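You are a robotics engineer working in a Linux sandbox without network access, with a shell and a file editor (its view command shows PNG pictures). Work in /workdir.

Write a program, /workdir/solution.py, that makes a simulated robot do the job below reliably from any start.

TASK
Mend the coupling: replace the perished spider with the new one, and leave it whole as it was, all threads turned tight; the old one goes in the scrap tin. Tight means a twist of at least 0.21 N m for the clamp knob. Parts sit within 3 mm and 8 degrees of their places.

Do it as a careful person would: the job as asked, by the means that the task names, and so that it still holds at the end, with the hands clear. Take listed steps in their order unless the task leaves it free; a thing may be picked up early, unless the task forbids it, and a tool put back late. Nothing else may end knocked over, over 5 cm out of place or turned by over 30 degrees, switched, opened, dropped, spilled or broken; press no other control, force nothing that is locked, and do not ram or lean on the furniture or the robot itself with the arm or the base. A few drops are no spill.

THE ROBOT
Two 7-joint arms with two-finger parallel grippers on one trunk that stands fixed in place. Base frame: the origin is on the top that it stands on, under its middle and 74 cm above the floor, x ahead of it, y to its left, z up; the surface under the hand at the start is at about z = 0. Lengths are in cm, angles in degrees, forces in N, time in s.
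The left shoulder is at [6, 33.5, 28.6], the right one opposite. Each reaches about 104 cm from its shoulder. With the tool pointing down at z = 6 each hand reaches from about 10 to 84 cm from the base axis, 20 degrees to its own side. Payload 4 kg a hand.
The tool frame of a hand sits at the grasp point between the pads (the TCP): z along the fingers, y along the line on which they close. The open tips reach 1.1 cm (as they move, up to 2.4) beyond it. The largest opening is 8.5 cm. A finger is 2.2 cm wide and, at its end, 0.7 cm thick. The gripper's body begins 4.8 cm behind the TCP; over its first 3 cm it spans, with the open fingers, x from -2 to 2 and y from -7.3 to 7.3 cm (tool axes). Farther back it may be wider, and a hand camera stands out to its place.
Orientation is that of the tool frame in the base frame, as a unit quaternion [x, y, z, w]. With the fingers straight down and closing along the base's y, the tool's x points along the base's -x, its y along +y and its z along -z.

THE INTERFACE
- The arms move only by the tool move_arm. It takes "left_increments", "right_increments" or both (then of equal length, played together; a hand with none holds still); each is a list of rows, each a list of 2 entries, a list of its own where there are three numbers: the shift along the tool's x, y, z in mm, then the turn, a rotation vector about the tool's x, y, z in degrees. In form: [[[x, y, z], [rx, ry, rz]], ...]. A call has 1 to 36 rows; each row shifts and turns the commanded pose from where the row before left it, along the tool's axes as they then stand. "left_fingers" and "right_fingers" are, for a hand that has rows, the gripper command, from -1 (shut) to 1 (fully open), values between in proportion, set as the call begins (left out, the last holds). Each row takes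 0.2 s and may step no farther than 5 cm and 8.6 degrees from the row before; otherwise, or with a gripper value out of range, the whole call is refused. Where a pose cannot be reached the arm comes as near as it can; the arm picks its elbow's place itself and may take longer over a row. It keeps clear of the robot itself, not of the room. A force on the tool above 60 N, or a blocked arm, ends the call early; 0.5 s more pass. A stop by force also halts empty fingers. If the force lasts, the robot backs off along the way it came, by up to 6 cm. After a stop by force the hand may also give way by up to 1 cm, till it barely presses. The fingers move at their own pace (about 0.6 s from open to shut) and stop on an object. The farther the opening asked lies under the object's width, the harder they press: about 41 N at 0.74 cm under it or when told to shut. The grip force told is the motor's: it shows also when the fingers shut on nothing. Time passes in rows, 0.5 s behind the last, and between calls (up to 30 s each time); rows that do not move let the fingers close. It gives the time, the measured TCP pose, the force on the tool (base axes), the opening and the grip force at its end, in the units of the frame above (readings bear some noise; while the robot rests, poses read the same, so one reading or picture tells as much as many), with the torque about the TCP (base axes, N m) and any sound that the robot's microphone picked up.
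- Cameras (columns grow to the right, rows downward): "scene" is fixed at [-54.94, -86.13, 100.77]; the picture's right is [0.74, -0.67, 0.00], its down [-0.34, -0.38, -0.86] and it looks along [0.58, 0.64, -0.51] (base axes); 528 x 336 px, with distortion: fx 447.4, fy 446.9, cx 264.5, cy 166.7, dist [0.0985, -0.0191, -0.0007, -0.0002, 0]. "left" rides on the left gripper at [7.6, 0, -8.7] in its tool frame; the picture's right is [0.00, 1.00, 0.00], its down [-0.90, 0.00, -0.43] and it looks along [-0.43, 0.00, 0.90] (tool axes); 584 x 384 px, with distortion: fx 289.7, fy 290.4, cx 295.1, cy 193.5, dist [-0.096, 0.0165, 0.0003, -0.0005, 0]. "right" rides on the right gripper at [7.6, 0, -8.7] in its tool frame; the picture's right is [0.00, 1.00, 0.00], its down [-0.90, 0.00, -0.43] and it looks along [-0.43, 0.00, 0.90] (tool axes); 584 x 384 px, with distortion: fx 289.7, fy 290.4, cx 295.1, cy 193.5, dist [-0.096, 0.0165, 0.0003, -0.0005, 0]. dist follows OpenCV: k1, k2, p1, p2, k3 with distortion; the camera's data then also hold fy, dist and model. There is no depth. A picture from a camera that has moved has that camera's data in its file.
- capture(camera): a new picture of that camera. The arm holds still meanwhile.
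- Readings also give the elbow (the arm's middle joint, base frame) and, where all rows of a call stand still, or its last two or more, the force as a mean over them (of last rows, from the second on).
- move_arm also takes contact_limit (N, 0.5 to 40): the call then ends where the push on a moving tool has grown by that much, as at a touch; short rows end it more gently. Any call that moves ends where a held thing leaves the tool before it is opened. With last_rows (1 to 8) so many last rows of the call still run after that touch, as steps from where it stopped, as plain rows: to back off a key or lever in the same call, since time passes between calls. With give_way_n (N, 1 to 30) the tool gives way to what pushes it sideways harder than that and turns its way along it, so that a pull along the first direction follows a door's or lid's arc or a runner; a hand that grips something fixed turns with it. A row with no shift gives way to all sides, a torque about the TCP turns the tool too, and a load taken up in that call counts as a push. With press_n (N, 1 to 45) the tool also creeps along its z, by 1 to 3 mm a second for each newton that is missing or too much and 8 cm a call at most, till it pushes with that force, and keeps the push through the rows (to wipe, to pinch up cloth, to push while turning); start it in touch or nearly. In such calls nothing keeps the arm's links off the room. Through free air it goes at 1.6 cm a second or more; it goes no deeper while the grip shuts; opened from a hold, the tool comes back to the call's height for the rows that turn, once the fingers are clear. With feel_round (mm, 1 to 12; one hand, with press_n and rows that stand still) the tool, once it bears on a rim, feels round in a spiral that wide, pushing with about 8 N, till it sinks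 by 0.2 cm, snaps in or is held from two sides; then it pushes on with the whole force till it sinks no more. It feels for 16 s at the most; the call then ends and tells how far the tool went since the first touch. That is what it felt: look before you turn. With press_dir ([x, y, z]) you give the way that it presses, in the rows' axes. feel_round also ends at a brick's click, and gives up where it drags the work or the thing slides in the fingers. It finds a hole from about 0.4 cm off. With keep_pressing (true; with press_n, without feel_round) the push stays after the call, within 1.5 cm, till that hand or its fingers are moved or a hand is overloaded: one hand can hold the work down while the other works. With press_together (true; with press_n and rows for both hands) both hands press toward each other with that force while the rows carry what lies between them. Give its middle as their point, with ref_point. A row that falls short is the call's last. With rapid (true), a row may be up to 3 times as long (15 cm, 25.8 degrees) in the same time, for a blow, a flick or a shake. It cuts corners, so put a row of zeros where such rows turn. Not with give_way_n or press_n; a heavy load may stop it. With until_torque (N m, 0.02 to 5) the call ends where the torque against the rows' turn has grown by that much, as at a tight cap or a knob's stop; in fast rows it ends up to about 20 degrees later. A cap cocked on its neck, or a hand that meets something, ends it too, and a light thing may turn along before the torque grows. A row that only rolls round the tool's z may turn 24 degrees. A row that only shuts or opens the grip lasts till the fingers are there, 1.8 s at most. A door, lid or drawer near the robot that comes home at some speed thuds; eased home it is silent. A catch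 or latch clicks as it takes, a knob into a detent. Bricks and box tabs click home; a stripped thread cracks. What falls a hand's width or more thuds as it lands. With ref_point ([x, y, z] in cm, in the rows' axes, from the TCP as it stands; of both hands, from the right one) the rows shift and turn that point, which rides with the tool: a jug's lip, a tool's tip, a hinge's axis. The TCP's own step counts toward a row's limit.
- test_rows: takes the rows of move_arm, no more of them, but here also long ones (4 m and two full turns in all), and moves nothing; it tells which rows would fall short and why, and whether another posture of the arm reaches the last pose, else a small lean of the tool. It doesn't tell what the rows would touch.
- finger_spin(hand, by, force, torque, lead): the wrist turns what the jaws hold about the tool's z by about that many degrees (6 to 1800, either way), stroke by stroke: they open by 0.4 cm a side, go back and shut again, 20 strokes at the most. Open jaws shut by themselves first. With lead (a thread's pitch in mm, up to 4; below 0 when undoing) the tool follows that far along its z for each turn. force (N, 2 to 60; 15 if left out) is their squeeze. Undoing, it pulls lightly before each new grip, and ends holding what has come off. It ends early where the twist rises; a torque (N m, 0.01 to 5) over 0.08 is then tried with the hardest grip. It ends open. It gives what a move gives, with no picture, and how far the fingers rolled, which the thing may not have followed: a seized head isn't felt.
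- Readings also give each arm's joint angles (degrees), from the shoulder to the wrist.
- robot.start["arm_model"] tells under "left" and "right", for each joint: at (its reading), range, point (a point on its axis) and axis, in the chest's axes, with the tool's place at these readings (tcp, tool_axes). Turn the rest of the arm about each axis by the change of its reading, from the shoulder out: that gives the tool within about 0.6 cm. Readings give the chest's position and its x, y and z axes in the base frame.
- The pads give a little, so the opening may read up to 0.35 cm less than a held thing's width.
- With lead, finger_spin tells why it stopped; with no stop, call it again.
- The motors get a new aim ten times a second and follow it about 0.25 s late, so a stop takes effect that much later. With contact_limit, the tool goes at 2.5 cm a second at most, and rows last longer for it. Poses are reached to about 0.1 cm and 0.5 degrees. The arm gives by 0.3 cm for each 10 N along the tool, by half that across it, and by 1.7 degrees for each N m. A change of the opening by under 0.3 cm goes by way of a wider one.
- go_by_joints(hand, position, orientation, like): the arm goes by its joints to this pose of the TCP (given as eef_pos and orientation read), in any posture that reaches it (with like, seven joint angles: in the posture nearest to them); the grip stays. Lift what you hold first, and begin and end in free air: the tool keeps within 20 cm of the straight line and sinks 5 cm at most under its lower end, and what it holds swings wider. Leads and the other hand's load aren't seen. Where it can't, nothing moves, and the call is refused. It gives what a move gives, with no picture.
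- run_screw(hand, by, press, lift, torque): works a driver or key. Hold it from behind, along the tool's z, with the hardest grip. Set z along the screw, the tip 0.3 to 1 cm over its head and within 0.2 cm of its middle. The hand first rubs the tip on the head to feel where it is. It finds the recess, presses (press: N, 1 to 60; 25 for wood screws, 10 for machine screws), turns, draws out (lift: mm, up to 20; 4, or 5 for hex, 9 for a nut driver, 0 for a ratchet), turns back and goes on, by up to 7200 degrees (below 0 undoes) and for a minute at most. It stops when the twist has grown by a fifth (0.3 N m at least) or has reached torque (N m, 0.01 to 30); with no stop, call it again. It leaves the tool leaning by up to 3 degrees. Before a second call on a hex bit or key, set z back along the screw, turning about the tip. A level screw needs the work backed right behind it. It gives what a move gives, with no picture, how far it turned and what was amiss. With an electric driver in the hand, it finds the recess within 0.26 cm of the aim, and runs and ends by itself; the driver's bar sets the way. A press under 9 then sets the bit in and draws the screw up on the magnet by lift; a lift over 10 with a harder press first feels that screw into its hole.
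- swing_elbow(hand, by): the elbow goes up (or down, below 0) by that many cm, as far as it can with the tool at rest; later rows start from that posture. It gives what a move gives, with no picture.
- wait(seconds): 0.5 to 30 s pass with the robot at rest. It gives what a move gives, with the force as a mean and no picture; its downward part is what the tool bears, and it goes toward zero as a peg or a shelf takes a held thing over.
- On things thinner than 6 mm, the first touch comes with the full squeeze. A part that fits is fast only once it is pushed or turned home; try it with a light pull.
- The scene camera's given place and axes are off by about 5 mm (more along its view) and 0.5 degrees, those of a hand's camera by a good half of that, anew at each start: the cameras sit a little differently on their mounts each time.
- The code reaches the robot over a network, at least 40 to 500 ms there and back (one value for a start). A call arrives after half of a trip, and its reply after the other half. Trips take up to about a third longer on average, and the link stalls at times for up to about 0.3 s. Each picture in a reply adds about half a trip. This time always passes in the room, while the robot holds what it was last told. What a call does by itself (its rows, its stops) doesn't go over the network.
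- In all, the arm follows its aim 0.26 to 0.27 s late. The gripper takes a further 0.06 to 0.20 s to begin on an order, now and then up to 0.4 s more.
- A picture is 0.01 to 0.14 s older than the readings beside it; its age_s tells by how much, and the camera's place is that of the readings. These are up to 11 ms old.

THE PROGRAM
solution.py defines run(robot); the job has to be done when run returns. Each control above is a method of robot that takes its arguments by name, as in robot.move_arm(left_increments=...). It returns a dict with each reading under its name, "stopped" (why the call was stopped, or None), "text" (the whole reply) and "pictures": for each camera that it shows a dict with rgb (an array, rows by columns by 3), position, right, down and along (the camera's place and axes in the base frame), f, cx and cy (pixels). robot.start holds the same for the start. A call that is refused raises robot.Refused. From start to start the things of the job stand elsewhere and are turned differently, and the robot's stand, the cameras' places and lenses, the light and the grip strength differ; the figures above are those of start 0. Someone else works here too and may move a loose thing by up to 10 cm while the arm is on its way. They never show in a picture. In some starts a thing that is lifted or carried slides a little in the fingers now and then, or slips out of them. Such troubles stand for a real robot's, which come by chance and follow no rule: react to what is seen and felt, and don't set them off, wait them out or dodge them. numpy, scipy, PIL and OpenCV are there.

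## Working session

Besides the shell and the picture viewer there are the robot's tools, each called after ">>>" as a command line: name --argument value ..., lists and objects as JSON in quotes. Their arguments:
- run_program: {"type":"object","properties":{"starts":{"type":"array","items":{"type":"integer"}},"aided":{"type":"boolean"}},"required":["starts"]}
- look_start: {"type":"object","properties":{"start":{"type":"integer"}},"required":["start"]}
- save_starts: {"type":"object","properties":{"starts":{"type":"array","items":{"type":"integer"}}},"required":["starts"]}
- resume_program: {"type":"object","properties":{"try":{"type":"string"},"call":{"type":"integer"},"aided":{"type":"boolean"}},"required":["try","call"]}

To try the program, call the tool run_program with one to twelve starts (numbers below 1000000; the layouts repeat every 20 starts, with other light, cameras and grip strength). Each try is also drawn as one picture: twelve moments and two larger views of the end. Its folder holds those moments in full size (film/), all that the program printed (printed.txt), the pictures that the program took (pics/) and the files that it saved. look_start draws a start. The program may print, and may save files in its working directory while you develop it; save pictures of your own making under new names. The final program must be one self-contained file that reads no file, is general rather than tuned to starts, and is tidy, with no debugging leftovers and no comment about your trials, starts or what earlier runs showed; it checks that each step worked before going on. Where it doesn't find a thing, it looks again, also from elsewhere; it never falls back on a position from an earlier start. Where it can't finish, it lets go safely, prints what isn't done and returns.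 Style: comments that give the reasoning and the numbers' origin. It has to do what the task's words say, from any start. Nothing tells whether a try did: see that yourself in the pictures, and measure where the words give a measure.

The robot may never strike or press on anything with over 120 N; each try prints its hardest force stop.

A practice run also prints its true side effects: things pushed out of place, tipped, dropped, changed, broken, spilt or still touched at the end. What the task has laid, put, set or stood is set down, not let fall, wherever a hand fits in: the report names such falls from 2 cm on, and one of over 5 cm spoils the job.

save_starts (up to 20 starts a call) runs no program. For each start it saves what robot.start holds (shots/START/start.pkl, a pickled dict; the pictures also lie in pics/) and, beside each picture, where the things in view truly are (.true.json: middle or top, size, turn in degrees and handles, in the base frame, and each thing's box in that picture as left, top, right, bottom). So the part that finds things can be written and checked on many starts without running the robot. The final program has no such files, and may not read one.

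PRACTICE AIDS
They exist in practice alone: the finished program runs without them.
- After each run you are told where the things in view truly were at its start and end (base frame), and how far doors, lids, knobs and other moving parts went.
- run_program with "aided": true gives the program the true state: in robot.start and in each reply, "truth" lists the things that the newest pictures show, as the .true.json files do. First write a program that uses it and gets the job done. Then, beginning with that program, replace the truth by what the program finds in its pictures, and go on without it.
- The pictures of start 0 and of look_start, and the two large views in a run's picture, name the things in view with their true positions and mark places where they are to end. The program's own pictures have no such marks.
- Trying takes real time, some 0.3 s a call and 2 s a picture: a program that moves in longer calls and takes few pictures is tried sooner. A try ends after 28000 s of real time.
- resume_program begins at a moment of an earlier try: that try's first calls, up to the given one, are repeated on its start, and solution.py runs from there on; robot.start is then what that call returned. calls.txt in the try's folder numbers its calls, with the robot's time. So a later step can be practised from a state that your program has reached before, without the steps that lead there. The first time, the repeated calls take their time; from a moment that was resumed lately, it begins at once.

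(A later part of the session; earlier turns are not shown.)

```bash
            options = [(cost + 200 * any(near(tool, bad, 1.5, 20) or near(tool @ HALF_TURN, bad, 1.5, 20) for bad in self.blocked), tool)
                       for cost, tool in grasps(bench, part, pose)]
            tool = self.approach(options, HOVER, f"take the {part.name}")
            hand.fingers(2 * part.size + SPARE)
            # Someone may have moved it meanwhile, so it is looked at once more from just above.
            planned, pose = pose, self.confirm(part, hand.look())
            turned_by = abs(wrap(bearing(pose[:3, 0]) - bearing(planned[:3, 0]), 60)) * part.legged
            if max(turned_by, angle_between(pose[:3, 2], planned[:3, 2]) / 2) < 5 and apart(pose[:3, 3], planned[:3, 3]) < 0.7:
                break
        tool = shifted(tool, pose[:3, 3] - planned[:3, 3])
        hand.settle(shifted(tool, UP * (HOVER - 1)))
        if hand.feel(tool[2, 3] - hand.tool[2, 3], 4) and hand.tool[2, 3] > tool[2, 3] + 0.4:
            self.blocked.append(tool)
            raise Setback(f"the fingers met something beside the {part.name}")
        if apart(hand.tool[:3, 3], tool[:3, 3]) > 0.06:
            hand.settle(frame(at(tool[:3, 3], hand.tool[2, 3]), tool[:3, :3]))
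        self.grip = inverse(hand.tool) @ bench.things.pop(part)
        hand.grip(part)
        if part is KNOB and bench.on_shaft(pose):
            self.unscrew()
        if not self.lift():
            raise Setback(f"the {part.name} does not come free")
        self.check_grip()

    def lift(self):
        """Draws the held part straight up, off the shaft or the board; False if it is held back."""
        hand = self.hand
        pose = hand.tool @ self.grip
        rise = SHAFT_TIP + 1 - hand.load.shape.bottom(pose) if self.bench.on_shaft(pose) else 3
        return not hand.feel(max(rise, 1), 12)

    def set_down(self, spots):
        """Lays the held part at one of the spots, as upright as the grip allows, and looks that it lies there."""
        hand, bench, part = self.hand, self.bench, self.hand.load
        tool = self.approach(placings(bench, part, self.grip, spots), HOVER, f"lay down the {part.name}")
        # It goes on past the reckoned height until it touches, so that it is never let fall.
        hand.feel(tool[2, 3] - 0.8 - hand.tool[2, 3], 4)
        pose = part.normal(hand.tool @ self.grip)
        if hand.tool[2, 3] > tool[2, 3] + 1.1:
            if bench.in_tin(pose[:3, 3]):
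                del bench.things[TIN]
            else:
                bench.felt.append(block(pose, 0, 0, 3, part.shape.bottom(pose)))
            raise Setback(f"something is in the way of the {part.name}")
        hand.release()
        hand.go(way(hand.tool, shifted(tool, UP * HOVER), stride=2))
        if tilt(pose) < 10:  # laid on its side it settles or rolls, and is searched for anew
            bench.things[part] = pose
            self.confirm(part, hand.look())

    def put_aside(self, part):
        self.pick(part)
        self.set_down(self.bench.free_spots(self.hand))
        self.locate(part)

    def fetch(self, part):
        """Takes the part in a grip fit for the shaft; one that lies otherwise is first laid upright."""
        for _ in range(5):
            self.pick(part)
            slant = slant_in_hand(part, self.grip[:3, 2])
            if abs(slant) < (4 if part is KNOB else 28) and (part is not KNOB or abs(self.grip[0, 3]) < 0.25):
                return
            self.set_down(self.bench.free_spots(self.hand))
        raise Setback(f"the {part.name} does not get upright")

    # ------------------------------------------------------------ taking the coupling apart

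    def wind_up(self, twist):
        """Lets go of the knob, turns the wrist to this twist about the shaft, and grips it again."""
        hand = self.hand
        hand.release()
        hand.roll(hand.twist(hand.tool) - twist)
        if apart(hand.tool[:3, 3], self.bench.shaft) > 0.08:
            hand.settle(hand.upright(at(self.bench.shaft, hand.tool[2, 3]), twist))
        hand.grip(KNOB)

    def unscrew(self):
        """Turns the knob back, stroke by stroke, until it follows a light pull. Its thread has under 6 turns."""
        for _ in range(16):
            if not self.hand.feel(0.5, 6):
                return
            self.wind_up(-STROKE / 2)
            self.hand.roll(-STROKE, THREAD)
        raise Setback("the knob does not come off")

    def read_jaws(self):
        """The lower hub's jaws fill every second gap between the old spider's legs: their tops are bright,
        while the empty gaps lie in shadow."""
        bench = self.bench
        view = self.look_at(bench.shaft, 18.5)
        self.follow_pump(view)
        bench.things[OLD] = bench.seat(OLD)
        gap = bearing(self.confirm(OLD, view)[:3, 0]) + 30
        spots = np.array([[at(bench.shaft, JAW_TOPS) + r * heading(gap + 60 * k + a) for r in (1.7, 1.9, 2.1) for a in (-5, 0, 5)]
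                          for k in range(6)])
        light = np.median(view.sample(view.smooth[..., 2], view.project(spots)), axis=1)
        self.jaws = gap + 60 * (light[1::2].sum() > light[::2].sum()) - bearing(bench.pump[:3, 0])

    def scrap(self):
        self.pick(OLD)
        tin = self.locate(TIN)[:3, 3]
        tin = self.confirm(TIN, self.look_at(tin, CRUISE))[:3, 3]
        self.set_down([(0, tin)])
        self.confirm(TIN, self.look_at(tin, CRUISE))
        if not self.bench.in_tin(self.locate(OLD)[:3, 3]):
            raise Setback("the perished spider lies beside the tin")

    def check_tin(self):
        view = self.look_at(self.locate(TIN)[:3, 3], CRUISE)
        self.locate(OLD)
        self.confirm(TIN, view)
        if not self.bench.in_tin(self.confirm(OLD, view)[:3, 3]):
            self.scrap()

    # ------------------------------------------------------------ putting it together

    def align(self, goal):
        """Brings the held part's bore 0.4 cm over the shaft's tip; goal() gives its pose when seated.
        Part and pump are measured in the same picture, right where it matters."""
        hand, part = self.hand, self.hand.load
        rise = UP * (SHAFT_TIP + 0.4 - BOARD - part.seat - part.bore)
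        for _ in range(4):
            self.follow_pump(self.check_grip())
            tool = shifted(goal(), rise) @ inverse(self.grip)
            if apart(hand.tool[:3, 3], tool[:3, 3]) < 0.05 and near(hand.tool, tool, 0.25, 1.2):
                break
            hand.settle(tool)

    def over_shaft(self, spins, twist=0):
        """Takes the held part over the shaft at the handiest of these spins, and returns that spin."""
        hand, bench, part = self.hand, self.bench, self.hand.load
        if part.legged and self.grip[2, 2] > 0:
            self.grip = self.grip @ FLIP
        tools = [bench.seat(part, spin) @ inverse(self.grip) for spin in spins]
        costs = [room_cost(bench.obstacles(), tool, part) + 0.1 * abs(hand.twist(tool) - twist) for tool in tools]
        above = SHAFT_TIP + 1 - part.shape.bottom(bench.seat(part))
        tool = self.approach(list(zip(costs, tools)), above, f"bring the {part.name} to the shaft")
        return next(spin for spin, option in zip(spins, tools) if option is tool)

    def height_over_seat(self):
        return (self.hand.tool @ self.grip)[2, 3] - BOARD - self.hand.load.seat

    def fit_on_shaft(self, part, spin):
        hand, bench = self.hand, self.bench
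        self.fetch(part)
        self.over_shaft([spin + more for more in range(0, 360, part.period)])

        def goal():
            """Of the seated poses that look alike, the one nearest to the part's present heading."""
            now = bearing((hand.tool @ self.grip)[:3, 0]) - bearing(bench.pump[:3, 0])
            return bench.seat(part, now + wrap(spin - now, part.period))

        self.align(goal)
        hand.feel(-self.height_over_seat() - 0.6, 5)
        if self.height_over_seat() > 2.2:  # it stands on the shaft's tip
            hand.play([STILL] * 3, press_n=5, press_dir=(-UP @ hand.tool[:3, :3]).tolist(), feel_round=3)
            hand.feel(-self.height_over_seat() - 0.6, 5)
        # Legs and jaws have about 2.5 degrees of play. Standing on the jaws, it is tried a little to either side.
        for change in (3, -6, 9, -12) + ((66, 3, -6) if part is HUB else ()):
            if not 0.7 < self.height_over_seat() < 2.2:
                break
            about = frame(bench.shaft) @ frame(UP * 0.3, turn("Z", change)) @ frame(-bench.shaft)
            hand.feel(0.3, 12)
            hand.go(way(hand.tool, shifted(about @ hand.tool, -UP * 0.3)))
            hand.feel(-self.height_over_seat() - 0.6, 5)
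        if self.height_over_seat() > 0.7:
            raise Setback(f"the {part.name} does not go home")
        bench.things[part] = frame(bench.seat(part)[:3, 3], (hand.tool @ self.grip)[:3, :3])
        hand.release()
        hand.go(way(hand.tool, shifted(hand.tool, UP * (HOVER + 1)), stride=2))
        self.check_seated(part, 0.5)

    def check_seated(self, part, tolerance):
        pose = self.confirm(part, self.hand.look())
        if not self.bench.on_shaft(pose) or tilt(pose) > 6 or pose[2, 3] > BOARD + part.seat + tolerance:
            raise Setback(f"the {part.name} is not home")

    def screw_on(self):
        hand, bench = self.hand, self.bench
        self.fetch(KNOB)
        self.over_shaft(range(0, 360, 10), STROKE / 2)
        self.align(lambda: frame(bench.seat(KNOB)[:3, 3], turn("Z", bearing((hand.tool @ self.grip)[:3, 0]))))
        # The thread starts somewhere within a turn: the knob is turned about its own bore under a light
        # press, until it no longer follows a pull.
        for _ in range(4):
            hand.feel(-1.2, 4)
            axis = frame((hand.tool @ self.grip)[:3, 3])
            hand.follow([axis @ frame(axes=turn("Z", -a)) @ inverse(axis) @ hand.tool for a in range(8, STROKE + 1, 8)], press_n=4)
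            if hand.feel(0.4, 6):
                break
            hand.feel(-1.2, 4)
            self.wind_up(STROKE / 2)
        else:
            raise Setback("the knob's thread does not catch")
        for _ in range(16):
            self.wind_up(STROKE / 2)
            if hand.roll(STROKE, THREAD, until_torque=0.1) and self.tighten():
                break
        else:
            raise Setback("the knob does not get tight")
        bench.things[KNOB] = bench.seat(KNOB)
        hand.release()
        hand.go(way(hand.tool, shifted(hand.tool, UP * HOVER), stride=2))
        self.check_seated(KNOB, 0.35)  # it stands 0.7 higher where its thread begins

    def tighten(self):
        """Goes on in steps of 2 degrees, some 0.05 N m each, until three readings at rest show the twist."""
        hand = self.hand
        for _ in range(20):
            hand.roll(2)
            twists = [hand.torque[2]]
            while len(twists) < 3 and np.mean(twists) > TIGHT:
                hand.play([STILL])
                twists.append(hand.torque[2])
            if np.mean(twists) > TIGHT:
                print(f"The knob is tightened to {np.mean(twists):.2f} N m.")
                return True
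        return False


HALF_TURN = frame(axes=turn("Z", 180))


def run(robot):
    job = Job(robot)
    steps = job.steps()
    for done, (_, step) in enumerate(steps):
        try:
            job.persist(step, robot.Refused)
        except GiveUp:
            print("Not done: " + "; ".join(name for name, _ in steps[done:]) + ".")
            return
    print("The coupling is mended.")
E
python3 - <<'E'
s=open('/workdir/src/a_base.py').read()
s=s.replace('import cached_property','import cached_property, lru_cache')
open('/workdir/src/a_base.py','w').write(s)
E
cat src/*.py > tmp/all.py; python3 dev/chk.py tmp/all.py 1; wc tmp/all.py
```

```text
unused local side in open_sight
unused local seat in sight_knob
unused local there in misses
unused local camera in misses
unused local quarter in rounded_box
unused local before in __init__
unused local after in __init__
unused local z in __init__
unused local side in __init__
UNDEFINED self in top
UNDEFINED pose in top
unused local light in edge_tensor
unused local there in misses
unused local pixel in accounts_for
unused local tensor in slide_to_edges
unused local widen in slide_to_edges
unused local leg in spider_shape
unused local jaw in hub_shape
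unused local middle in blobs
unused local step in blobs
unused local inside in blobs
unused local around in blobs
unused local tip in hand_balls
unused local slant in grasps
unused local within in calibrate
unused local middle in locate
unused local place in locate
unused local support in locate
unused local k in read_jaws
unused local hand in over_shaft
unused local axis in screw_on
unused globals []
checked
 1371  9037 69406 tmp/all.py
```

```bash
cd /workdir; ls; wc src/*.py; ls dev runs
```

```text
dev
pics
runs
shots
solution.py
src
start0
tmp
   81   252  2048 src/a_base.py
  105   699  4832 src/b_view.py
   89   665  4791 src/c_pump.py
  223  1784 13162 src/d_shape.py
   99   728  5006 src/e_parts.py
  168  1035  8197 src/f_hand.py
  161  1230  8820 src/g_bench.py
  445  2644 22550 src/h_job.py
 1371  9037 69406 total
dev:
ba0.py
ba1.py
chk.py
crop.py
e1.py
e2.py
e3.py
e4.py
e5.py
e6.py
e7.py
e8.py
h.py
lib0.py
lib1.py
lib2.py
mont.py
short.py
t1.py
t10.py
t11.py
t12.py
t13.py
t14.py
t15.py
t2.py
t3.py
t4.py
t5.py
t6.py
t7.py
t8.py
t9.py
vis.py

runs:
002_start0
003_start0
004_start0
005_start13
005_start19
005_start6
005_start8
006_start10
006_start13
006_start14
006_start19
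006_start4
006_start5
006_start6
006_start8
007_start0
007_start8
008_start0
008_start10
008_start11
008_start12
008_start16
008_start19
008_start2
008_start3
008_start4
008_start5
008_start6
008_start9
009_start21
009_start22
009_start24
009_start26
009_start27
009_start28
009_start32
009_start33
009_start34
009_start35
009_start38
009_start39
010_start21
010_start22
010_start24
010_start26
010_start27
010_start28
010_start32
010_start33
010_start34
010_start35
010_start38
010_start39
011_start0
```

```bash
cd /workdir; cat src/a_base.py src/b_view.py src/c_pump.py
```

```text
import itertools
import math
from dataclasses import dataclass
from functools import cached_property, lru_cache
from typing import Callable

import cv2
import numpy as np
from scipy.optimize import least_squares
from scipy.spatial.transform import Rotation

# ---------------------------------------------------------------- geometry
# Lengths are in cm and angles in degrees. A pose is a 4 x 4 matrix in the base frame.

UP = np.array([0.0, 0.0, 1.0])


def frame(place=(0, 0, 0), axes=np.eye(3)):
    pose = np.eye(4)
    pose[:3, :3], pose[:3, 3] = axes, place
    return pose


def turn(order, *angles):
    """Turns about the moving axes named in order ('Z', 'ZYX', ...), as a matrix."""
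    return Rotation.from_euler(order, angles if len(angles) > 1 else angles[0], degrees=True).as_matrix()


def apply(pose, points):
    return np.asarray(points, float) @ pose[:3, :3].T + pose[:3, 3]


def inverse(pose):
    return frame(-pose[:3, :3].T @ pose[:3, 3], pose[:3, :3].T)


def at(xy, z):
    return np.array([xy[0], xy[1], z], float)


def shifted(pose, by):
    return frame(pose[:3, 3] + by, pose[:3, :3])


def nudged(pose, step):
    """The pose shifted by step[:3] and turned about its own origin by the rotation vector step[3:]."""
    return frame(pose[:3, 3] + step[:3], Rotation.from_rotvec(np.radians(step[3:6])).as_matrix() @ pose[:3, :3])


def unit(v):
    return v / (np.linalg.norm(v, axis=-1, keepdims=True) + 1e-12)


def wrap(angle, period=360.0):
    return (angle + period / 2) % period - period / 2


def bearing(v):
    return math.degrees(math.atan2(v[1], v[0]))


def heading(angle):
    return np.array([math.cos(math.radians(angle)), math.sin(math.radians(angle)), 0.0])


def apart(a, b):
    """Distance on the table's plane."""
    return math.hypot(a[0] - b[0], a[1] - b[1])


def angle_between(a, b):
    return math.degrees(math.acos(np.clip(unit(a) @ unit(b), -1, 1)))


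def tilt(pose):
    return angle_between(pose[:3, 2], UP)


def ramp(x, low, high):
    return np.clip((x - low) / (high - low), 0, 1)


# ---------------------------------------------------------------- pictures

class View:
    """A picture of a hand camera, with the pose of the tool that carried it."""

    def __init__(self, picture, tool, mount, opening, balance):
        self.rgb = (picture["rgb"] * balance).astype(np.float32)
        self.focal = np.array([picture["f"], picture.get("fy", picture["f"])])
        self.centre = np.array([picture["cx"], picture["cy"]])
        self.dist = np.array(picture.get("dist", np.zeros(5)), float)
        self.tool, self.camera, self.opening = tool, tool @ mount, opening
        self.layers = {}

    def project(self, points, camera=None):
        camera = self.camera if camera is None else camera
        q = (points - camera[:3, 3]) @ camera[:3, :3]
        depth = np.maximum(q[..., 2], 0.5)
        x, y = q[..., 0] / depth, q[..., 1] / depth
        k1, k2, p1, p2, k3 = self.dist
        r2 = np.minimum(x * x + y * y, 3.0)  # past the picture's corners the lens model would fold back
        g = 1 + r2 * (k1 + r2 * (k2 + r2 * k3))
        return self.centre + self.focal * np.stack([x * g + 2 * p1 * x * y + p2 * (r2 + 2 * x * x),
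                                                    y * g + p1 * (r2 + 2 * y * y) + 2 * p2 * x * y], -1)

    def pixels_per_cm(self, point):
        return self.focal[0] / max((point - self.camera[:3, 3]) @ self.camera[:3, 2], 1.0)

    @staticmethod
    def sample(image, uv, how=cv2.INTER_LINEAR):
        """The image's values at a 2-D array of pixel places; zero outside."""
        uv = np.clip(uv, -50, 2000).astype(np.float32)
        return cv2.remap(image, uv[..., 0], uv[..., 1], how)

    def plan(self, image, middle, half, step):
        """The image laid out on the level plane through middle; also each cell's place in the base frame."""
        ticks = np.arange(-round(half / step), round(half / step) + 1) * step
        grid = middle + np.stack(np.broadcast_arrays(ticks[None, :], ticks[:, None], 0.0), -1)
        return self.sample(image, self.project(grid)), grid

    @cached_property
    def open_sight(self):
        """1 where the picture shows the room, 0 where the hand's own fingers hide it."""
        mask = np.ones(self.rgb.shape[:2], np.float32)
        inner, tip = self.opening / 2, fingertip(self.opening)
        for side in (-1, 1):
            # The pad (2.2 wide, 3.8 long), then the links that run from its back to the palm.
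            for corners in ([(inner, tip), (inner + 0.8, tip), (inner, tip - 3.8), (inner + 1.5, tip - 3.8)],
                            [(inner + 0.2, tip - 3.6), (inner + 2.6, tip - 3.6), (0.9, -5.5), (5.5, -5.5)]):
                half = 1.15 if corners[0][1] == tip else 1.9
                solid = apply(self.tool, [(x, side * y, z) for x in (-half, half) for y, z in corners])
                cv2.fillConvexPoly(mask, cv2.convexHull(self.project(solid).round().astype(np.int32)), 0)
        mask[:2], mask[-2:], mask[:, :2], mask[:, -2:] = 0, 0, 0, 0
        return mask

    def sees(self, points):
        return self.sample(self.open_sight, self.project(np.atleast_2d(points))[None])[0] > 0.99

    @cached_property
    def smooth(self):
        return cv2.GaussianBlur(self.rgb, (0, 0), 0.7)

    def layer(self, measure):
        """A measure of the whole picture, worked out once."""
        if measure not in self.layers:
            self.layers[measure] = measure(self).astype(np.float32)
        return self.layers[measure]


def fingertip(opening):
    """How far the tips reach beyond the TCP: 1.1 when open, 2.4 when shut, on links 5.7 long."""
    return 1.1 + 5.715 * (math.sqrt(1 - (min(opening, 8.5) / 11.43 - 0.099) ** 2) - 0.764)



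# Colours, each as a likeness from 0 to 1. Once a camera is balanced on the board's wood, red / green and
# blue / green are: wood 1.16 and 0.73, steel 1 and 1, table 0.94 and 0.93, perished rubber 1.14 and 0.96,
# new rubber 1.22 and 0.4, knob 2 and 0.96. Each ramp lies between a thing and what it must be told from.
WOOD = np.array([174.0, 150.0, 109.0])


def greenness(view):
    r, g, b = cv2.split(view.smooth)
    return ramp((g - (r + b) / 2 - np.maximum(r - g, 0)) / (g + 15), 0.04, 0.16)


def redness(view):
    r, g, b = cv2.split(view.smooth)
    return ramp((r - 2 * g + b) / (r + 40), 0.1, 0.3)


def yellowness(view):
    _, g, b = cv2.split(view.smooth)
    return ramp((g - b) / (g + 15), 0.3, 0.48)


def greyness(view):
    r, g, b = cv2.split(cv2.GaussianBlur(view.rgb, (0, 0), 1.2))
    return ramp((r - b) / (r + 15), 0.25, 0.12) * ramp((g - (r + b) / 2) / (g + 15), 0.05, 0.025)


def brownness(view):
    r, g, b = cv2.split(view.smooth)
    dark = ramp(g / cv2.GaussianBlur(g, (0, 0), 30), 0.95, 0.7)
    return dark * ramp((g - b) / (g + 10), 0.17, 0.1) * ramp((r - g) / (r + 10), 0.02, 0.06) * (1 - view.layer(redness))

# ---------------------------------------------------------------- the pump, and the camera's place on the hand

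# The pump's frame lies on the board, on the shaft's axis, with x along the short side of its foot.
BOLTS = np.array([[x, y, 1.35] for x in (-3.75, 3.75) for y in (-5.25, 5.25)])
BOARD = 1.4  # the board's thickness


def bolt_map(view, middle, half, step):
    """Per cell of a plan: how much it looks like a steel bolt head, 1 cm across, on the green foot."""
    green, grid = view.plan(view.layer(greenness) * view.open_sight, middle, half, step)
    blue = view.plan(view.smooth[..., 2], middle, half, step)[0]
    radius = np.hypot(*np.mgrid[-1:1.001:step, -1:1.001:step])
    head, around = [(m / m.sum()).astype(np.float32) for m in (radius < 0.4, (radius > 0.7) & (radius < 1.0))]
    brighter = cv2.filter2D(blue, -1, head) / (cv2.filter2D(blue, -1, around) + 5)
    return np.maximum(cv2.filter2D(green, -1, around - head), 0) * ramp(brighter, 1.0, 1.5), blue, grid


def find_pump(view):
    """The pump's rough pose from the rectangle of its bolts with the red knob over it, or None.
    The pumps drawn on the leaflet have another size and no knob standing 13 cm above them."""
    step = 0.2
    heads, _, grid = bolt_map(view, at(view.tool[:3, 3], BOARD + BOLTS[0, 2]), 50, step)
    heads = cv2.dilate(heads, np.ones((3, 3)))
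    knob = view.plan(cv2.dilate(view.layer(redness), np.ones((9, 9))), at(view.tool[:3, 3], BOARD + 14.2), 50, step)[0]
    best = 0.3, None
    for yaw in range(-90, 90, 3):
        four = np.sort([np.roll(heads, (-round(y / step), -round(x / step)), (0, 1))
                        for x, y, _ in BOLTS @ turn("Z", yaw).T], axis=0)
        score = (0.7 * four[1] + 0.3 * four.mean(0)) * knob  # the stack may hide one bolt
        cell = np.unravel_index(score.argmax(), score.shape)
        if score[cell] > best[0]:
            best = score[cell], frame(at(grid[cell], BOARD), turn("Z", yaw))
    return best[1]


def white_balance(view, pump):
    """Gains that give the bare wood beside the pump its known hue; the brightness is left as it is."""
    spots = apply(pump, [(x, side * y, 0) for x in range(-12, 13, 2) for y in range(10, 30, 2) for side in (-1, 1)])
    gains = WOOD / np.median(view.sample(view.smooth, view.project(spots[view.sees(spots)])[None])[0], axis=0)
    return gains / gains[1]


def sight_bolts(view, pump, within):
    """(point in the pump's frame, pixel) for each bolt that is wholly seen near its expected place."""
    found, step = [], 0.05
    for bolt, place in zip(BOLTS, apply(pump, BOLTS)):
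        heads, blue, grid = bolt_map(view, place, within + 1.1, step)
        heads[np.linalg.norm(grid - place, axis=-1) > within] = 0
        cell = np.unravel_index(heads.argmax(), heads.shape)
        if heads[cell] < 0.4:
            continue
        middle = grid[cell]
        for _ in range(3):  # the middle of what is brighter than the paint around it
            off = np.linalg.norm(grid - middle, axis=-1)
            paint, steel = np.median(blue[(off > 0.75) & (off < 1.0)]), np.median(blue[off < 0.35])
            weight = ramp(blue, 0.75 * paint + 0.25 * steel, 0.35 * paint + 0.65 * steel + 1) * (off < 0.85)
            middle = np.tensordot(weight, grid, 2) / (weight.sum() + 1e-9)
        if 0.55 < weight.sum() * step ** 2 < 1.35:  # a whole head covers about 0.9 cm^2
            found.append((bolt, view.project(middle)))
    return found


def sight_knob(view, pump):
    """Likewise for the mouth of the knob's bore, which ties down the shaft's axis high above the bolts."""
    seat = pump @ frame(UP * KNOB.seat)
    guess = slide_to_edges(view, KNOB, [seat @ frame(axes=axes) for axes in list(attitudes(KNOB))[:6]], 1.5)[0]
    pose, borne_out = fit(KNOB, guess, [view], [1, 1, 0.3, 0.3, 0.3, 10])
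    mouth = UP * KNOB.shape.top(frame())
    return [(UP * KNOB.seat + mouth, view.project(apply(pose, mouth)))] if borne_out > 0.5 else []


def adjust(sightings, pump, mount, sigma):
    """Bundle adjustment: the pump's pose and the camera's mount that best explain the sightings,
    given as (view, point in the pump's frame, pixel). sigma: how far the pump's x, y and yaw and the mount's
    six freedoms may be off. Also returns the median miss in pixels."""

    def poses(x):
        return nudged(pump, np.r_[x[:2], 0, 0, 0, x[2]]), nudged(mount, x[3:])

    def misses(x):
        there, camera = poses(x * sigma)
        return np.concatenate([view.project(apply(there, point), view.tool @ camera) - pixel
                               for view, point, pixel in sightings])

    noise = 0.3  # pixels
    x = least_squares(lambda x: np.r_[misses(x) / noise, x], np.zeros(9), loss="soft_l1").x
    return *poses(x * sigma), float(np.median(np.abs(misses(x))))
```

```bash
cd /workdir; cat src/d_shape.py src/e_parts.py
```

```text
# ---------------------------------------------------------------- shapes, and fitting them to pictures

def outline(radius, count=48):
    """A closed curve round the axis; radius is a number or a function of the angle in radians."""
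    a = np.arange(count) * 2 * math.pi / count
    return (radius(a) if callable(radius) else np.full(count, radius))[:, None] * np.c_[np.cos(a), np.sin(a)]


def rounded_box(half_x, half_y, corner):
    quarter = [corner * heading(a)[:2] for a in range(0, 360, 15)] + [corner * heading(0)[:2]]
    return np.array([np.array(sign) * (half_x - corner, half_y - corner) + q
                     for k, sign in enumerate([(1, 1), (-1, 1), (-1, -1), (1, -1)]) for q in quarter[6 * k:6 * k + 7]])


def turned(points, angle):
    return np.array(points, float) @ turn("Z", angle)[:2, :2].T


class Shape:
    """A solid made of upright prisms, (outline, bottom, top), and the edges by which it is recognised.
    Marks are further lines drawn on it, (outline, height, +1 if on an upper face or -1 if on a lower one)."""
    CELL = 0.05

    def __init__(self, prisms, marks=(), spacing=0.16):
        self.rims = [np.array([[(*q, z) for q in line] for z in (low, high)]) for line, low, high in prisms]
        self.corners = np.concatenate([rims.reshape(-1, 3) for rims in self.rims])
        self.radius, self.spacing = np.linalg.norm(self.corners, axis=1).max(), spacing
        self.origin = self.corners.min(0) - 3 * self.CELL
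        self.solid = np.zeros(((self.corners.max(0) - self.origin) / self.CELL + 4).astype(int), bool)
        heights = self.origin[2] + self.CELL * np.arange(self.solid.shape[2])
        for line, low, high in prisms:
            face = np.zeros(self.solid.shape[:2], np.uint8)
            cv2.fillPoly(face, [((line - self.origin[:2])[:, ::-1] / self.CELL * 16).round().astype(np.int32)], 1, shift=4)
            self.solid |= (cv2.erode(face, np.ones((3, 3))) > 0)[:, :, None] & (heights >= low) & (heights <= high)
        edges = []  # point, direction, the normals of the two faces that meet there, and whether they meet sharply
        for line, low, high in prisms:
            for point, along, normal in self.walk(line, spacing):
                edges += [(at(point, low), along, normal, -UP, 1), (at(point, high), along, normal, UP, 1)]
            normals = np.cross(unit(np.c_[np.roll(line, -1, 0) - line, np.zeros(len(line))]), UP)
            for point, before, after in zip(line, np.roll(normals, 1, 0), normals):
                edges += [(at(point, z), UP, before, after, int(before @ after < 0.8))
                          for z in np.arange(low + spacing / 2, high, spacing)]
        # Where prisms touch or overlap, their rims are no edges of the whole.
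        edges = [e for e in edges if not self.contains(e[0] + 0.12 * np.array([e[2] - e[3], e[3] - e[2], e[2] + e[3]])).any()
                 or not e[4] and not self.contains(e[0] + 0.12 * e[2])]
        for line, z, side in marks:
            edges += [(at(point, z), along, side * UP, side * UP, 1) for point, along, _ in self.walk(line, spacing)]
        self.points, self.along, self.normal_a, self.normal_b, self.sharp = map(np.array, zip(*edges))

    @staticmethod
    def walk(line, spacing):
        """Evenly spaced points along a closed line that runs anticlockwise, with direction and outward normal."""
        sides = np.roll(line, -1, 0) - line
        lengths = np.linalg.norm(sides, axis=1)
        ends = np.cumsum(lengths)
        count = round(ends[-1] / spacing)
        for s in (np.arange(count) + 0.5) * ends[-1] / count:
            i = np.searchsorted(ends, s)
            along = at(sides[i] / lengths[i], 0)
            yield line[i] + along[:2] * (s - ends[i] + lengths[i]), along, np.cross(along, UP)

    def contains(self, points):
        cell = np.clip(((points - self.origin) / self.CELL + 0.5).astype(int), 0, np.array(self.solid.shape) - 1)
        return self.solid[cell[..., 0], cell[..., 1], cell[..., 2]]

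    def edges(self, pose, view, every=1):
        """The edge points that the view shows: their places in the shape's frame, their pixels, their
        normals in the picture, and whether they are on the silhouette."""
        to_eye = unit(apply(inverse(pose), view.camera[:3, 3]) - self.points)
        a, b = (self.normal_a * to_eye).sum(1), (self.normal_b * to_eye).sum(1)
        keep = np.flatnonzero(np.where(self.sharp, np.maximum(a, b) > 0.05, a * b < 0))[::every]
        start = self.points[keep] + 0.05 * unit(self.normal_a + self.normal_b)[keep]
        ray = to_eye[keep, None] * np.linspace(0.15, 2 * self.radius, 60)[:, None]
        seen = ~self.contains(start[:, None] + ray).any(1)
        keep, start, ray = keep[seen], start[seen], ray[seen]
        outer = ~self.contains(start[:, None] - ray).any(1) & ((a * b)[keep] < 0)
        points = self.points[keep]
        pixels = view.project(apply(pose, points))
        along = view.project(apply(pose, points + 0.02 * self.along[keep])) - pixels
        shown = view.sample(view.open_sight, pixels[None])[0] > 0.99 if len(keep) else outer
        return points[shown], pixels[shown], (unit(along)[:, ::-1] * (1, -1))[shown], outer[shown]

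    def silhouette(self, pose, view, corner, size):
        """The shape as a mask in a square cut from the picture."""
        mask = np.zeros((size, size), np.uint8)
        for rims in self.rims:
            low, high = ((view.project(apply(pose, rims)) - corner) * 16).round().astype(np.int32)
            for face in [low, high, *np.stack([low, high, np.roll(high, 1, 0), np.roll(low, 1, 0)], 1)]:
                cv2.fillPoly(mask, [face], 1, shift=4)
        return mask

    def bottom(self, pose):
        return (self.corners @ pose[2, :3]).min() + pose[2, 3]

    def top(self, pose):
        return (self.corners @ pose[2, :3]).max() + pose[2, 3]

    def resting(self, place, axes, support):
        """The pose in which the shape, turned so, rests at this place on a support of that height."""
        return frame(at(place, support - self.bottom(frame(axes=axes))), axes)


def edge_tensor(view):
    """Per pixel the products of the gradients, (xx, xy, yy), relative to the local brightness and summed
    over the three colours and the two differences of hue, which shadows leave nearly alone."""
    light = cv2.GaussianBlur(view.rgb.mean(2), (0, 0), 4) + 25
    r, g, b = cv2.split(view.smooth)
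    hues = [np.log((c + 15) / (g + 15)) for c in (r, b)]
    tensor = np.zeros_like(view.rgb)
    for layer, gain in [(c, 1 / light) for c in (r, g, b)] + [(hue, 1.0) for hue in hues]:
        gx, gy = (cv2.Scharr(layer, cv2.CV_32F, *order) / 32 * gain for order in ((1, 0), (0, 1)))
        tensor += cv2.merge([gx * gx, gx * gy, gy * gy])
    return tensor


FAINT, CLEAR = 0.012, 0.045  # edge strengths: the wood's grain stays about the first, true edges pass the second


def strength_across(tensor, nx, ny):
    """An edge's strength across the direction (nx, ny); edges that run another way count for little."""
    across = nx * nx * tensor[..., 0] + 2 * nx * ny * tensor[..., 1] + ny * ny * tensor[..., 2]
    return np.sqrt(np.maximum(across - 2 * (tensor[..., 0] + tensor[..., 2] - across), 0))


def nearest_edges(view, part, pose, reach):
    """For each edge point of the part, the best edge in the picture along its normal, within about reach pixels."""
    points, pixels, normals, outer = part.shape.edges(pose, view)
    if len(points) < 10:
        return None
    steps = np.arange(-2 * reach - 0.5, 2 * reach + 0.51, 0.25)
    tensor = view.sample(view.layer(edge_tensor), pixels[:, None] + steps[:, None] * normals[:, None], cv2.INTER_CUBIC)
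    strength = cv2.GaussianBlur(strength_across(tensor, normals[:, :1], normals[:, 1:]), (9, 1), 1.5)
    before, middle, after = strength[:, :-2], strength[:, 1:-1], strength[:, 2:]
    merit = np.sqrt(middle) * np.exp(-0.5 * (steps[1:-1] / reach) ** 2) * (middle >= before) * (middle > after)
    best = np.arange(len(points)), merit.argmax(1)
    bend = np.maximum(2 * middle[best] - before[best] - after[best], 1e-9)
    offset = steps[1:-1][best[1]] + 0.125 * np.clip((after[best] - before[best]) / bend, -1, 1)
    weight = ramp(middle[best], FAINT, CLEAR) * (merit[best] > 0)
    return points, normals, (pixels * normals).sum(1) + offset, weight, outer


def fit(part, pose, views, sigma, axes=np.eye(3)):
    """Moves the pose till the part's edges lie on those of the pictures; sigma says how far it may go along
    and about each of the axes. Returns the pose and the share of its edges that the pictures bear out."""
    freedoms = np.kron(np.eye(2), axes) * sigma
    step = np.zeros(6)
    for reach in (4, 3, 2, 1.5, 1.2):
        matches = [(view, m) for view in views if (m := nearest_edges(view, part, nudged(pose, freedoms @ step), reach))]
        if not matches:
            return pose, 0.0
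        weight = np.concatenate([m[3] for _, m in matches])

        def misses(x):
            there = nudged(pose, freedoms @ x)
            return np.concatenate([(view.project(apply(there, m[0])) * m[1]).sum(1) - m[2] for view, m in matches])

        miss = misses(step)
        slope = np.stack([misses(step + 0.01 * d) - miss for d in np.eye(6)], 1) / 0.01
        change = np.zeros(6)
        for _ in range(6):  # neighbouring points err alike, so each counts as if it were good to only a pixel
            w = weight / (1 + ((miss + slope @ change) / (0.4 * reach)) ** 2) ** 2
            change = np.linalg.solve(slope.T @ (w[:, None] * slope) + np.eye(6), -slope.T @ (w * miss) - step)
        step = step + change
    outer = np.concatenate([m[4] for _, m in matches])
    borne_out = weight * np.exp(-0.5 * misses(step) ** 2)
    return nudged(pose, freedoms @ step), float(np.average(borne_out, weights=np.where(outer, 1.0, 0.6)))


def cut_out(image, corner, size):
    return cv2.warpAffine(image, np.c_[np.eye(2), -corner], (size, size))


def accounts_for(part, pose, view):
    """How well the pose accounts for its patch of the picture, 0 to 1: the silhouette has to cover the part's
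    colour and no more, and the edges seen inside it have to be the part's own."""
    scale = view.pixels_per_cm(pose[:3, 3])
    size = 2 * math.ceil(1.6 * part.shape.radius * scale)
    corner = view.project(pose[:3, 3]).round() - size // 2
    body = part.shape.silhouette(pose, view, corner, size)
    outside = cv2.distanceTransform(1 - body, cv2.DIST_L2, 3)
    shown = cut_out(view.open_sight, corner, size)
    colour = cut_out(view.layer(part.colour), corner, size) * shown * (outside < 0.3 * part.size * scale)
    overlap = (colour * body).sum() / (np.maximum(colour, body * (0.3 + 0.7 * shown)).sum() + 1)
    tensor = cut_out(view.layer(edge_tensor), corner, size)
    edges = ramp(np.sqrt(tensor[..., 0] + tensor[..., 2]), 2 * FAINT, 2 * CLEAR) * shown * (outside < 2)
    own = np.zeros_like(body)
    for pixel, normal in zip(*part.shape.edges(pose, view)[1:3]):
        along = normal[::-1] * (1, -1) * part.shape.spacing * scale / 2
        cv2.line(own, *[((pixel - corner + d) * 16).round().astype(int) for d in (-along, along)], 1, 3, shift=4)
    return float(overlap * (edges * own).sum() / (edges.sum() + 1))


def slide_to_edges(view, part, poses, within):
    """Slides each pose across the picture, by up to within cm, to where its edges agree best with the
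    picture's. Returns them best first; they keep their heights."""
    middle = poses[0][:3, 3]
    scale = view.pixels_per_cm(middle)
    shrink = max(1, round(scale / 8))  # a step of about 1.3 mm is fine enough to start a fit
    span = math.ceil(within * scale / shrink)
    half = span + math.ceil(1.5 * (part.shape.radius + 1) * scale / shrink)
    corner = view.project(middle).round() - half * shrink
    size = (2 * half + 1) * shrink
    tensor = cut_out(view.layer(edge_tensor), corner, size)
    widen = np.ones((shrink + 1 | 1,) * 2)
    maps = [cv2.GaussianBlur(cv2.dilate(ramp(strength_across(tensor, *heading(a)[:2]), FAINT, 2 * CLEAR).astype(np.float32),
                                        widen)[::shrink, ::shrink], (3, 3), 0.8) for a in range(0, 180, 15)]
    results = []
    for pose in poses:
        _, pixels, normals, outer = part.shape.edges(pose, view, every=3)
        cells = np.clip(((pixels - corner) / shrink).round().astype(int) - span, 0, 2 * (half - span))
        ways = (np.degrees(np.arctan2(normals[:, 1], normals[:, 0])) / 15).round().astype(int) % 12
        weights = np.where(outer, 1.0, 0.6)
        total = np.zeros((2 * span + 1,) * 2, np.float32)
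        for (u, v), way, weight in zip(cells, ways, weights):
            total += weight * maps[way][v:v + 2 * span + 1, u:u + 2 * span + 1]
        _, score, _, where = cv2.minMaxLoc(total)
        place = pose[:3, 3]
        slope = (view.project(place + np.eye(3)[:2]) - view.project(place - np.eye(3)[:2])).T / 2
        shift = np.linalg.solve(slope, (np.array(where) - span) * shrink)
        results.append(((score - 0.25 * weights.sum()) / math.sqrt(weights.sum() + 3), shifted(pose, at(shift, 0))))
    return [pose for _, pose in sorted(results, key=lambda r: -r[0])]



# ---------------------------------------------------------------- the things of the job
# Their sizes were measured in the hand camera's pictures. Each has its origin at its middle and z along
# its bore; x points along a leg, a jaw or a lobe.

def spider_shape():
    leg = [(1.02, -0.42), (2.67, -0.42), (2.67, 0.42), (1.02, 0.42)]
    return Shape([(np.concatenate([turned(leg, a) for a in range(0, 360, 60)]), -0.65, 0.65)],
                 [(outline(0.5), 0.65, 1), (outline(0.5), -0.65, -1)])


def knob_shape():
    head = outline(lambda a: 1.41 + 0.18 * np.cos(6 * a), 72)
    return Shape([(head, -0.18, 1.18), (outline(0.875), -1.2, -0.18)],
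                 [(outline(0.41), 1.18, 1), (outline(0.41), -1.2, -1)])


def hub_shape():
    jaw = [(1.15, 0)] + [2.5 * heading(a)[:2] for a in np.linspace(-18, 18, 5)]
    pulley = [(outline(2.86), 1.9, 2.05), (outline(2.1), 0.8, 1.9), (outline(2.86), 0.62, 0.8)]
    return Shape(pulley + [(outline(2.5), -0.66, 0.62)] + [(turned(jaw, a), -1.95, -0.66) for a in (0, 120, 240)],
                 [(outline(0.45), 2.05, 1), (outline(0.45), -0.66, -1)])


def tin_shape():
    return Shape([(rounded_box(5.0, 6.0, 0.8), -1.4, 1.4)], [(rounded_box(4.7, 5.7, 0.5), 1.4, 1)], spacing=0.4)


@dataclass(eq=False)
class Part:
    name: str
    shape: Shape
    colour: Callable
    period: int  # it looks the same after a turn by this angle
    size: float  # its radius, as seen from above
    sure: float  # a score that other things do not reach, while the part itself gets about 0.2 more
    rests: tuple = (0,)  # slants of its axis at which it can be laid down
    pinch: float = 0.0  # the point on its axis that the pads close on
    bite: float = 0.3  # how far the fingertips reach past that point
    seat: float = 0.0  # the height of its middle over the board when it is on the pump
    bore: float = 0.0  # where on its axis the shaft enters it

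    @property
    def legged(self):
        """A spider has no upper side, and is held by the tips of two legs."""
        return self.shape is SPIDER

    def normal(self, pose):
        return pose @ FLIP if self.legged and pose[2, 2] < 0 else pose


FLIP = frame(axes=turn("X", 180))
SPIDER = spider_shape()
KNOB = Part("clamp knob", knob_shape(), redness, 60, 1.5, 0.5, (0, 55, 90, 180), 0.5, 0.75, 13.2, -1.2)
HUB = Part("pulley hub", hub_shape(), greyness, 120, 2.85, 0.52, (0, 88, 100, 180), 1.0, 0.95, 9.95, -0.66)
NEW = Part("new spider", SPIDER, yellowness, 60, 2.65, 0.45, seat=8.5, bore=-0.65)
OLD = Part("perished spider", SPIDER, brownness, 60, 2.65, 0.45, seat=8.5, bore=-0.65)
TIN = Part("scrap tin", tin_shape(), greyness, 180, 6.0, 0.38)


def attitudes(part):
    """Orientations that cover, in steps of about 20 degrees, all the ways in which the part may lie."""
    for slant in range(0, 1 if part is TIN else 91 if part.legged else 181, 20):
        for way in np.linspace(0, 360, max(1, round(18 * math.sin(math.radians(slant)))), endpoint=False):
            for spin in range(0, part.period, 20 if slant else 10):
                yield turn("ZYZ", way, slant, spin - way)


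def blobs(views, part, height):
    """(merit, place) of each patch of the part's colour and size that all views put on this level."""
    middle, step = at(views[0].tool[:3, 3], height), part.size / 6
    radius = np.hypot(*np.mgrid[-10:11, -10:11]) / 6
    inside, around = [(m / m.sum()).astype(np.float32) for m in (radius < 0.8, (radius > 1.2) & (radius < 1.7))]
    plans = [view.plan(view.layer(part.colour) * view.open_sight, middle, 50, step) for view in views]
    merit = np.min([cv2.filter2D(likeness, -1, inside - 0.7 * around) for likeness, _ in plans], axis=0)
    peaks = np.argwhere((merit >= cv2.dilate(merit, np.ones((9, 9)))) & (merit > 0.15))
    return [(merit[i, j], plans[0][1][i, j]) for i, j in peaks]


def recognise(part, views, guesses, within):
    """The best of the guessed poses once they are slid and fitted to the pictures, and its score, 0 to 1.
    A guess rests on something, so a fit that sinks far under it counts for less."""
    best = guesses[0], 0.0
    for guess in [pose for view in views for pose in slide_to_edges(view, part, guesses, within)[:12]]:
        pose, borne_out = fit(part, guess, views, [1, 1, 0.5, 10, 10, 15])
        sunk = part.shape.bottom(guess) - part.shape.bottom(pose)
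        score = math.sqrt(borne_out * np.mean([accounts_for(part, pose, view) for view in views])) * ramp(sunk, 3, 0.7)
        best = max(best, (pose, score), key=lambda found: found[1])
    return best


def recognise_again(part, view, pose):
    """As recognise, for a part that is thought to be at about this pose but may be turned or upside down."""
    guesses = [pose @ frame(axes=turn("Z", spin)) for spin in range(0, part.period, 10)]
    found = [recognise(part, [view], guesses, 1.0)]
    if len(part.rests) > 1:
        found.append(recognise(part, [view], [guess @ FLIP for guess in guesses], 1.0))
    return max(found, key=lambda f: f[1])
```

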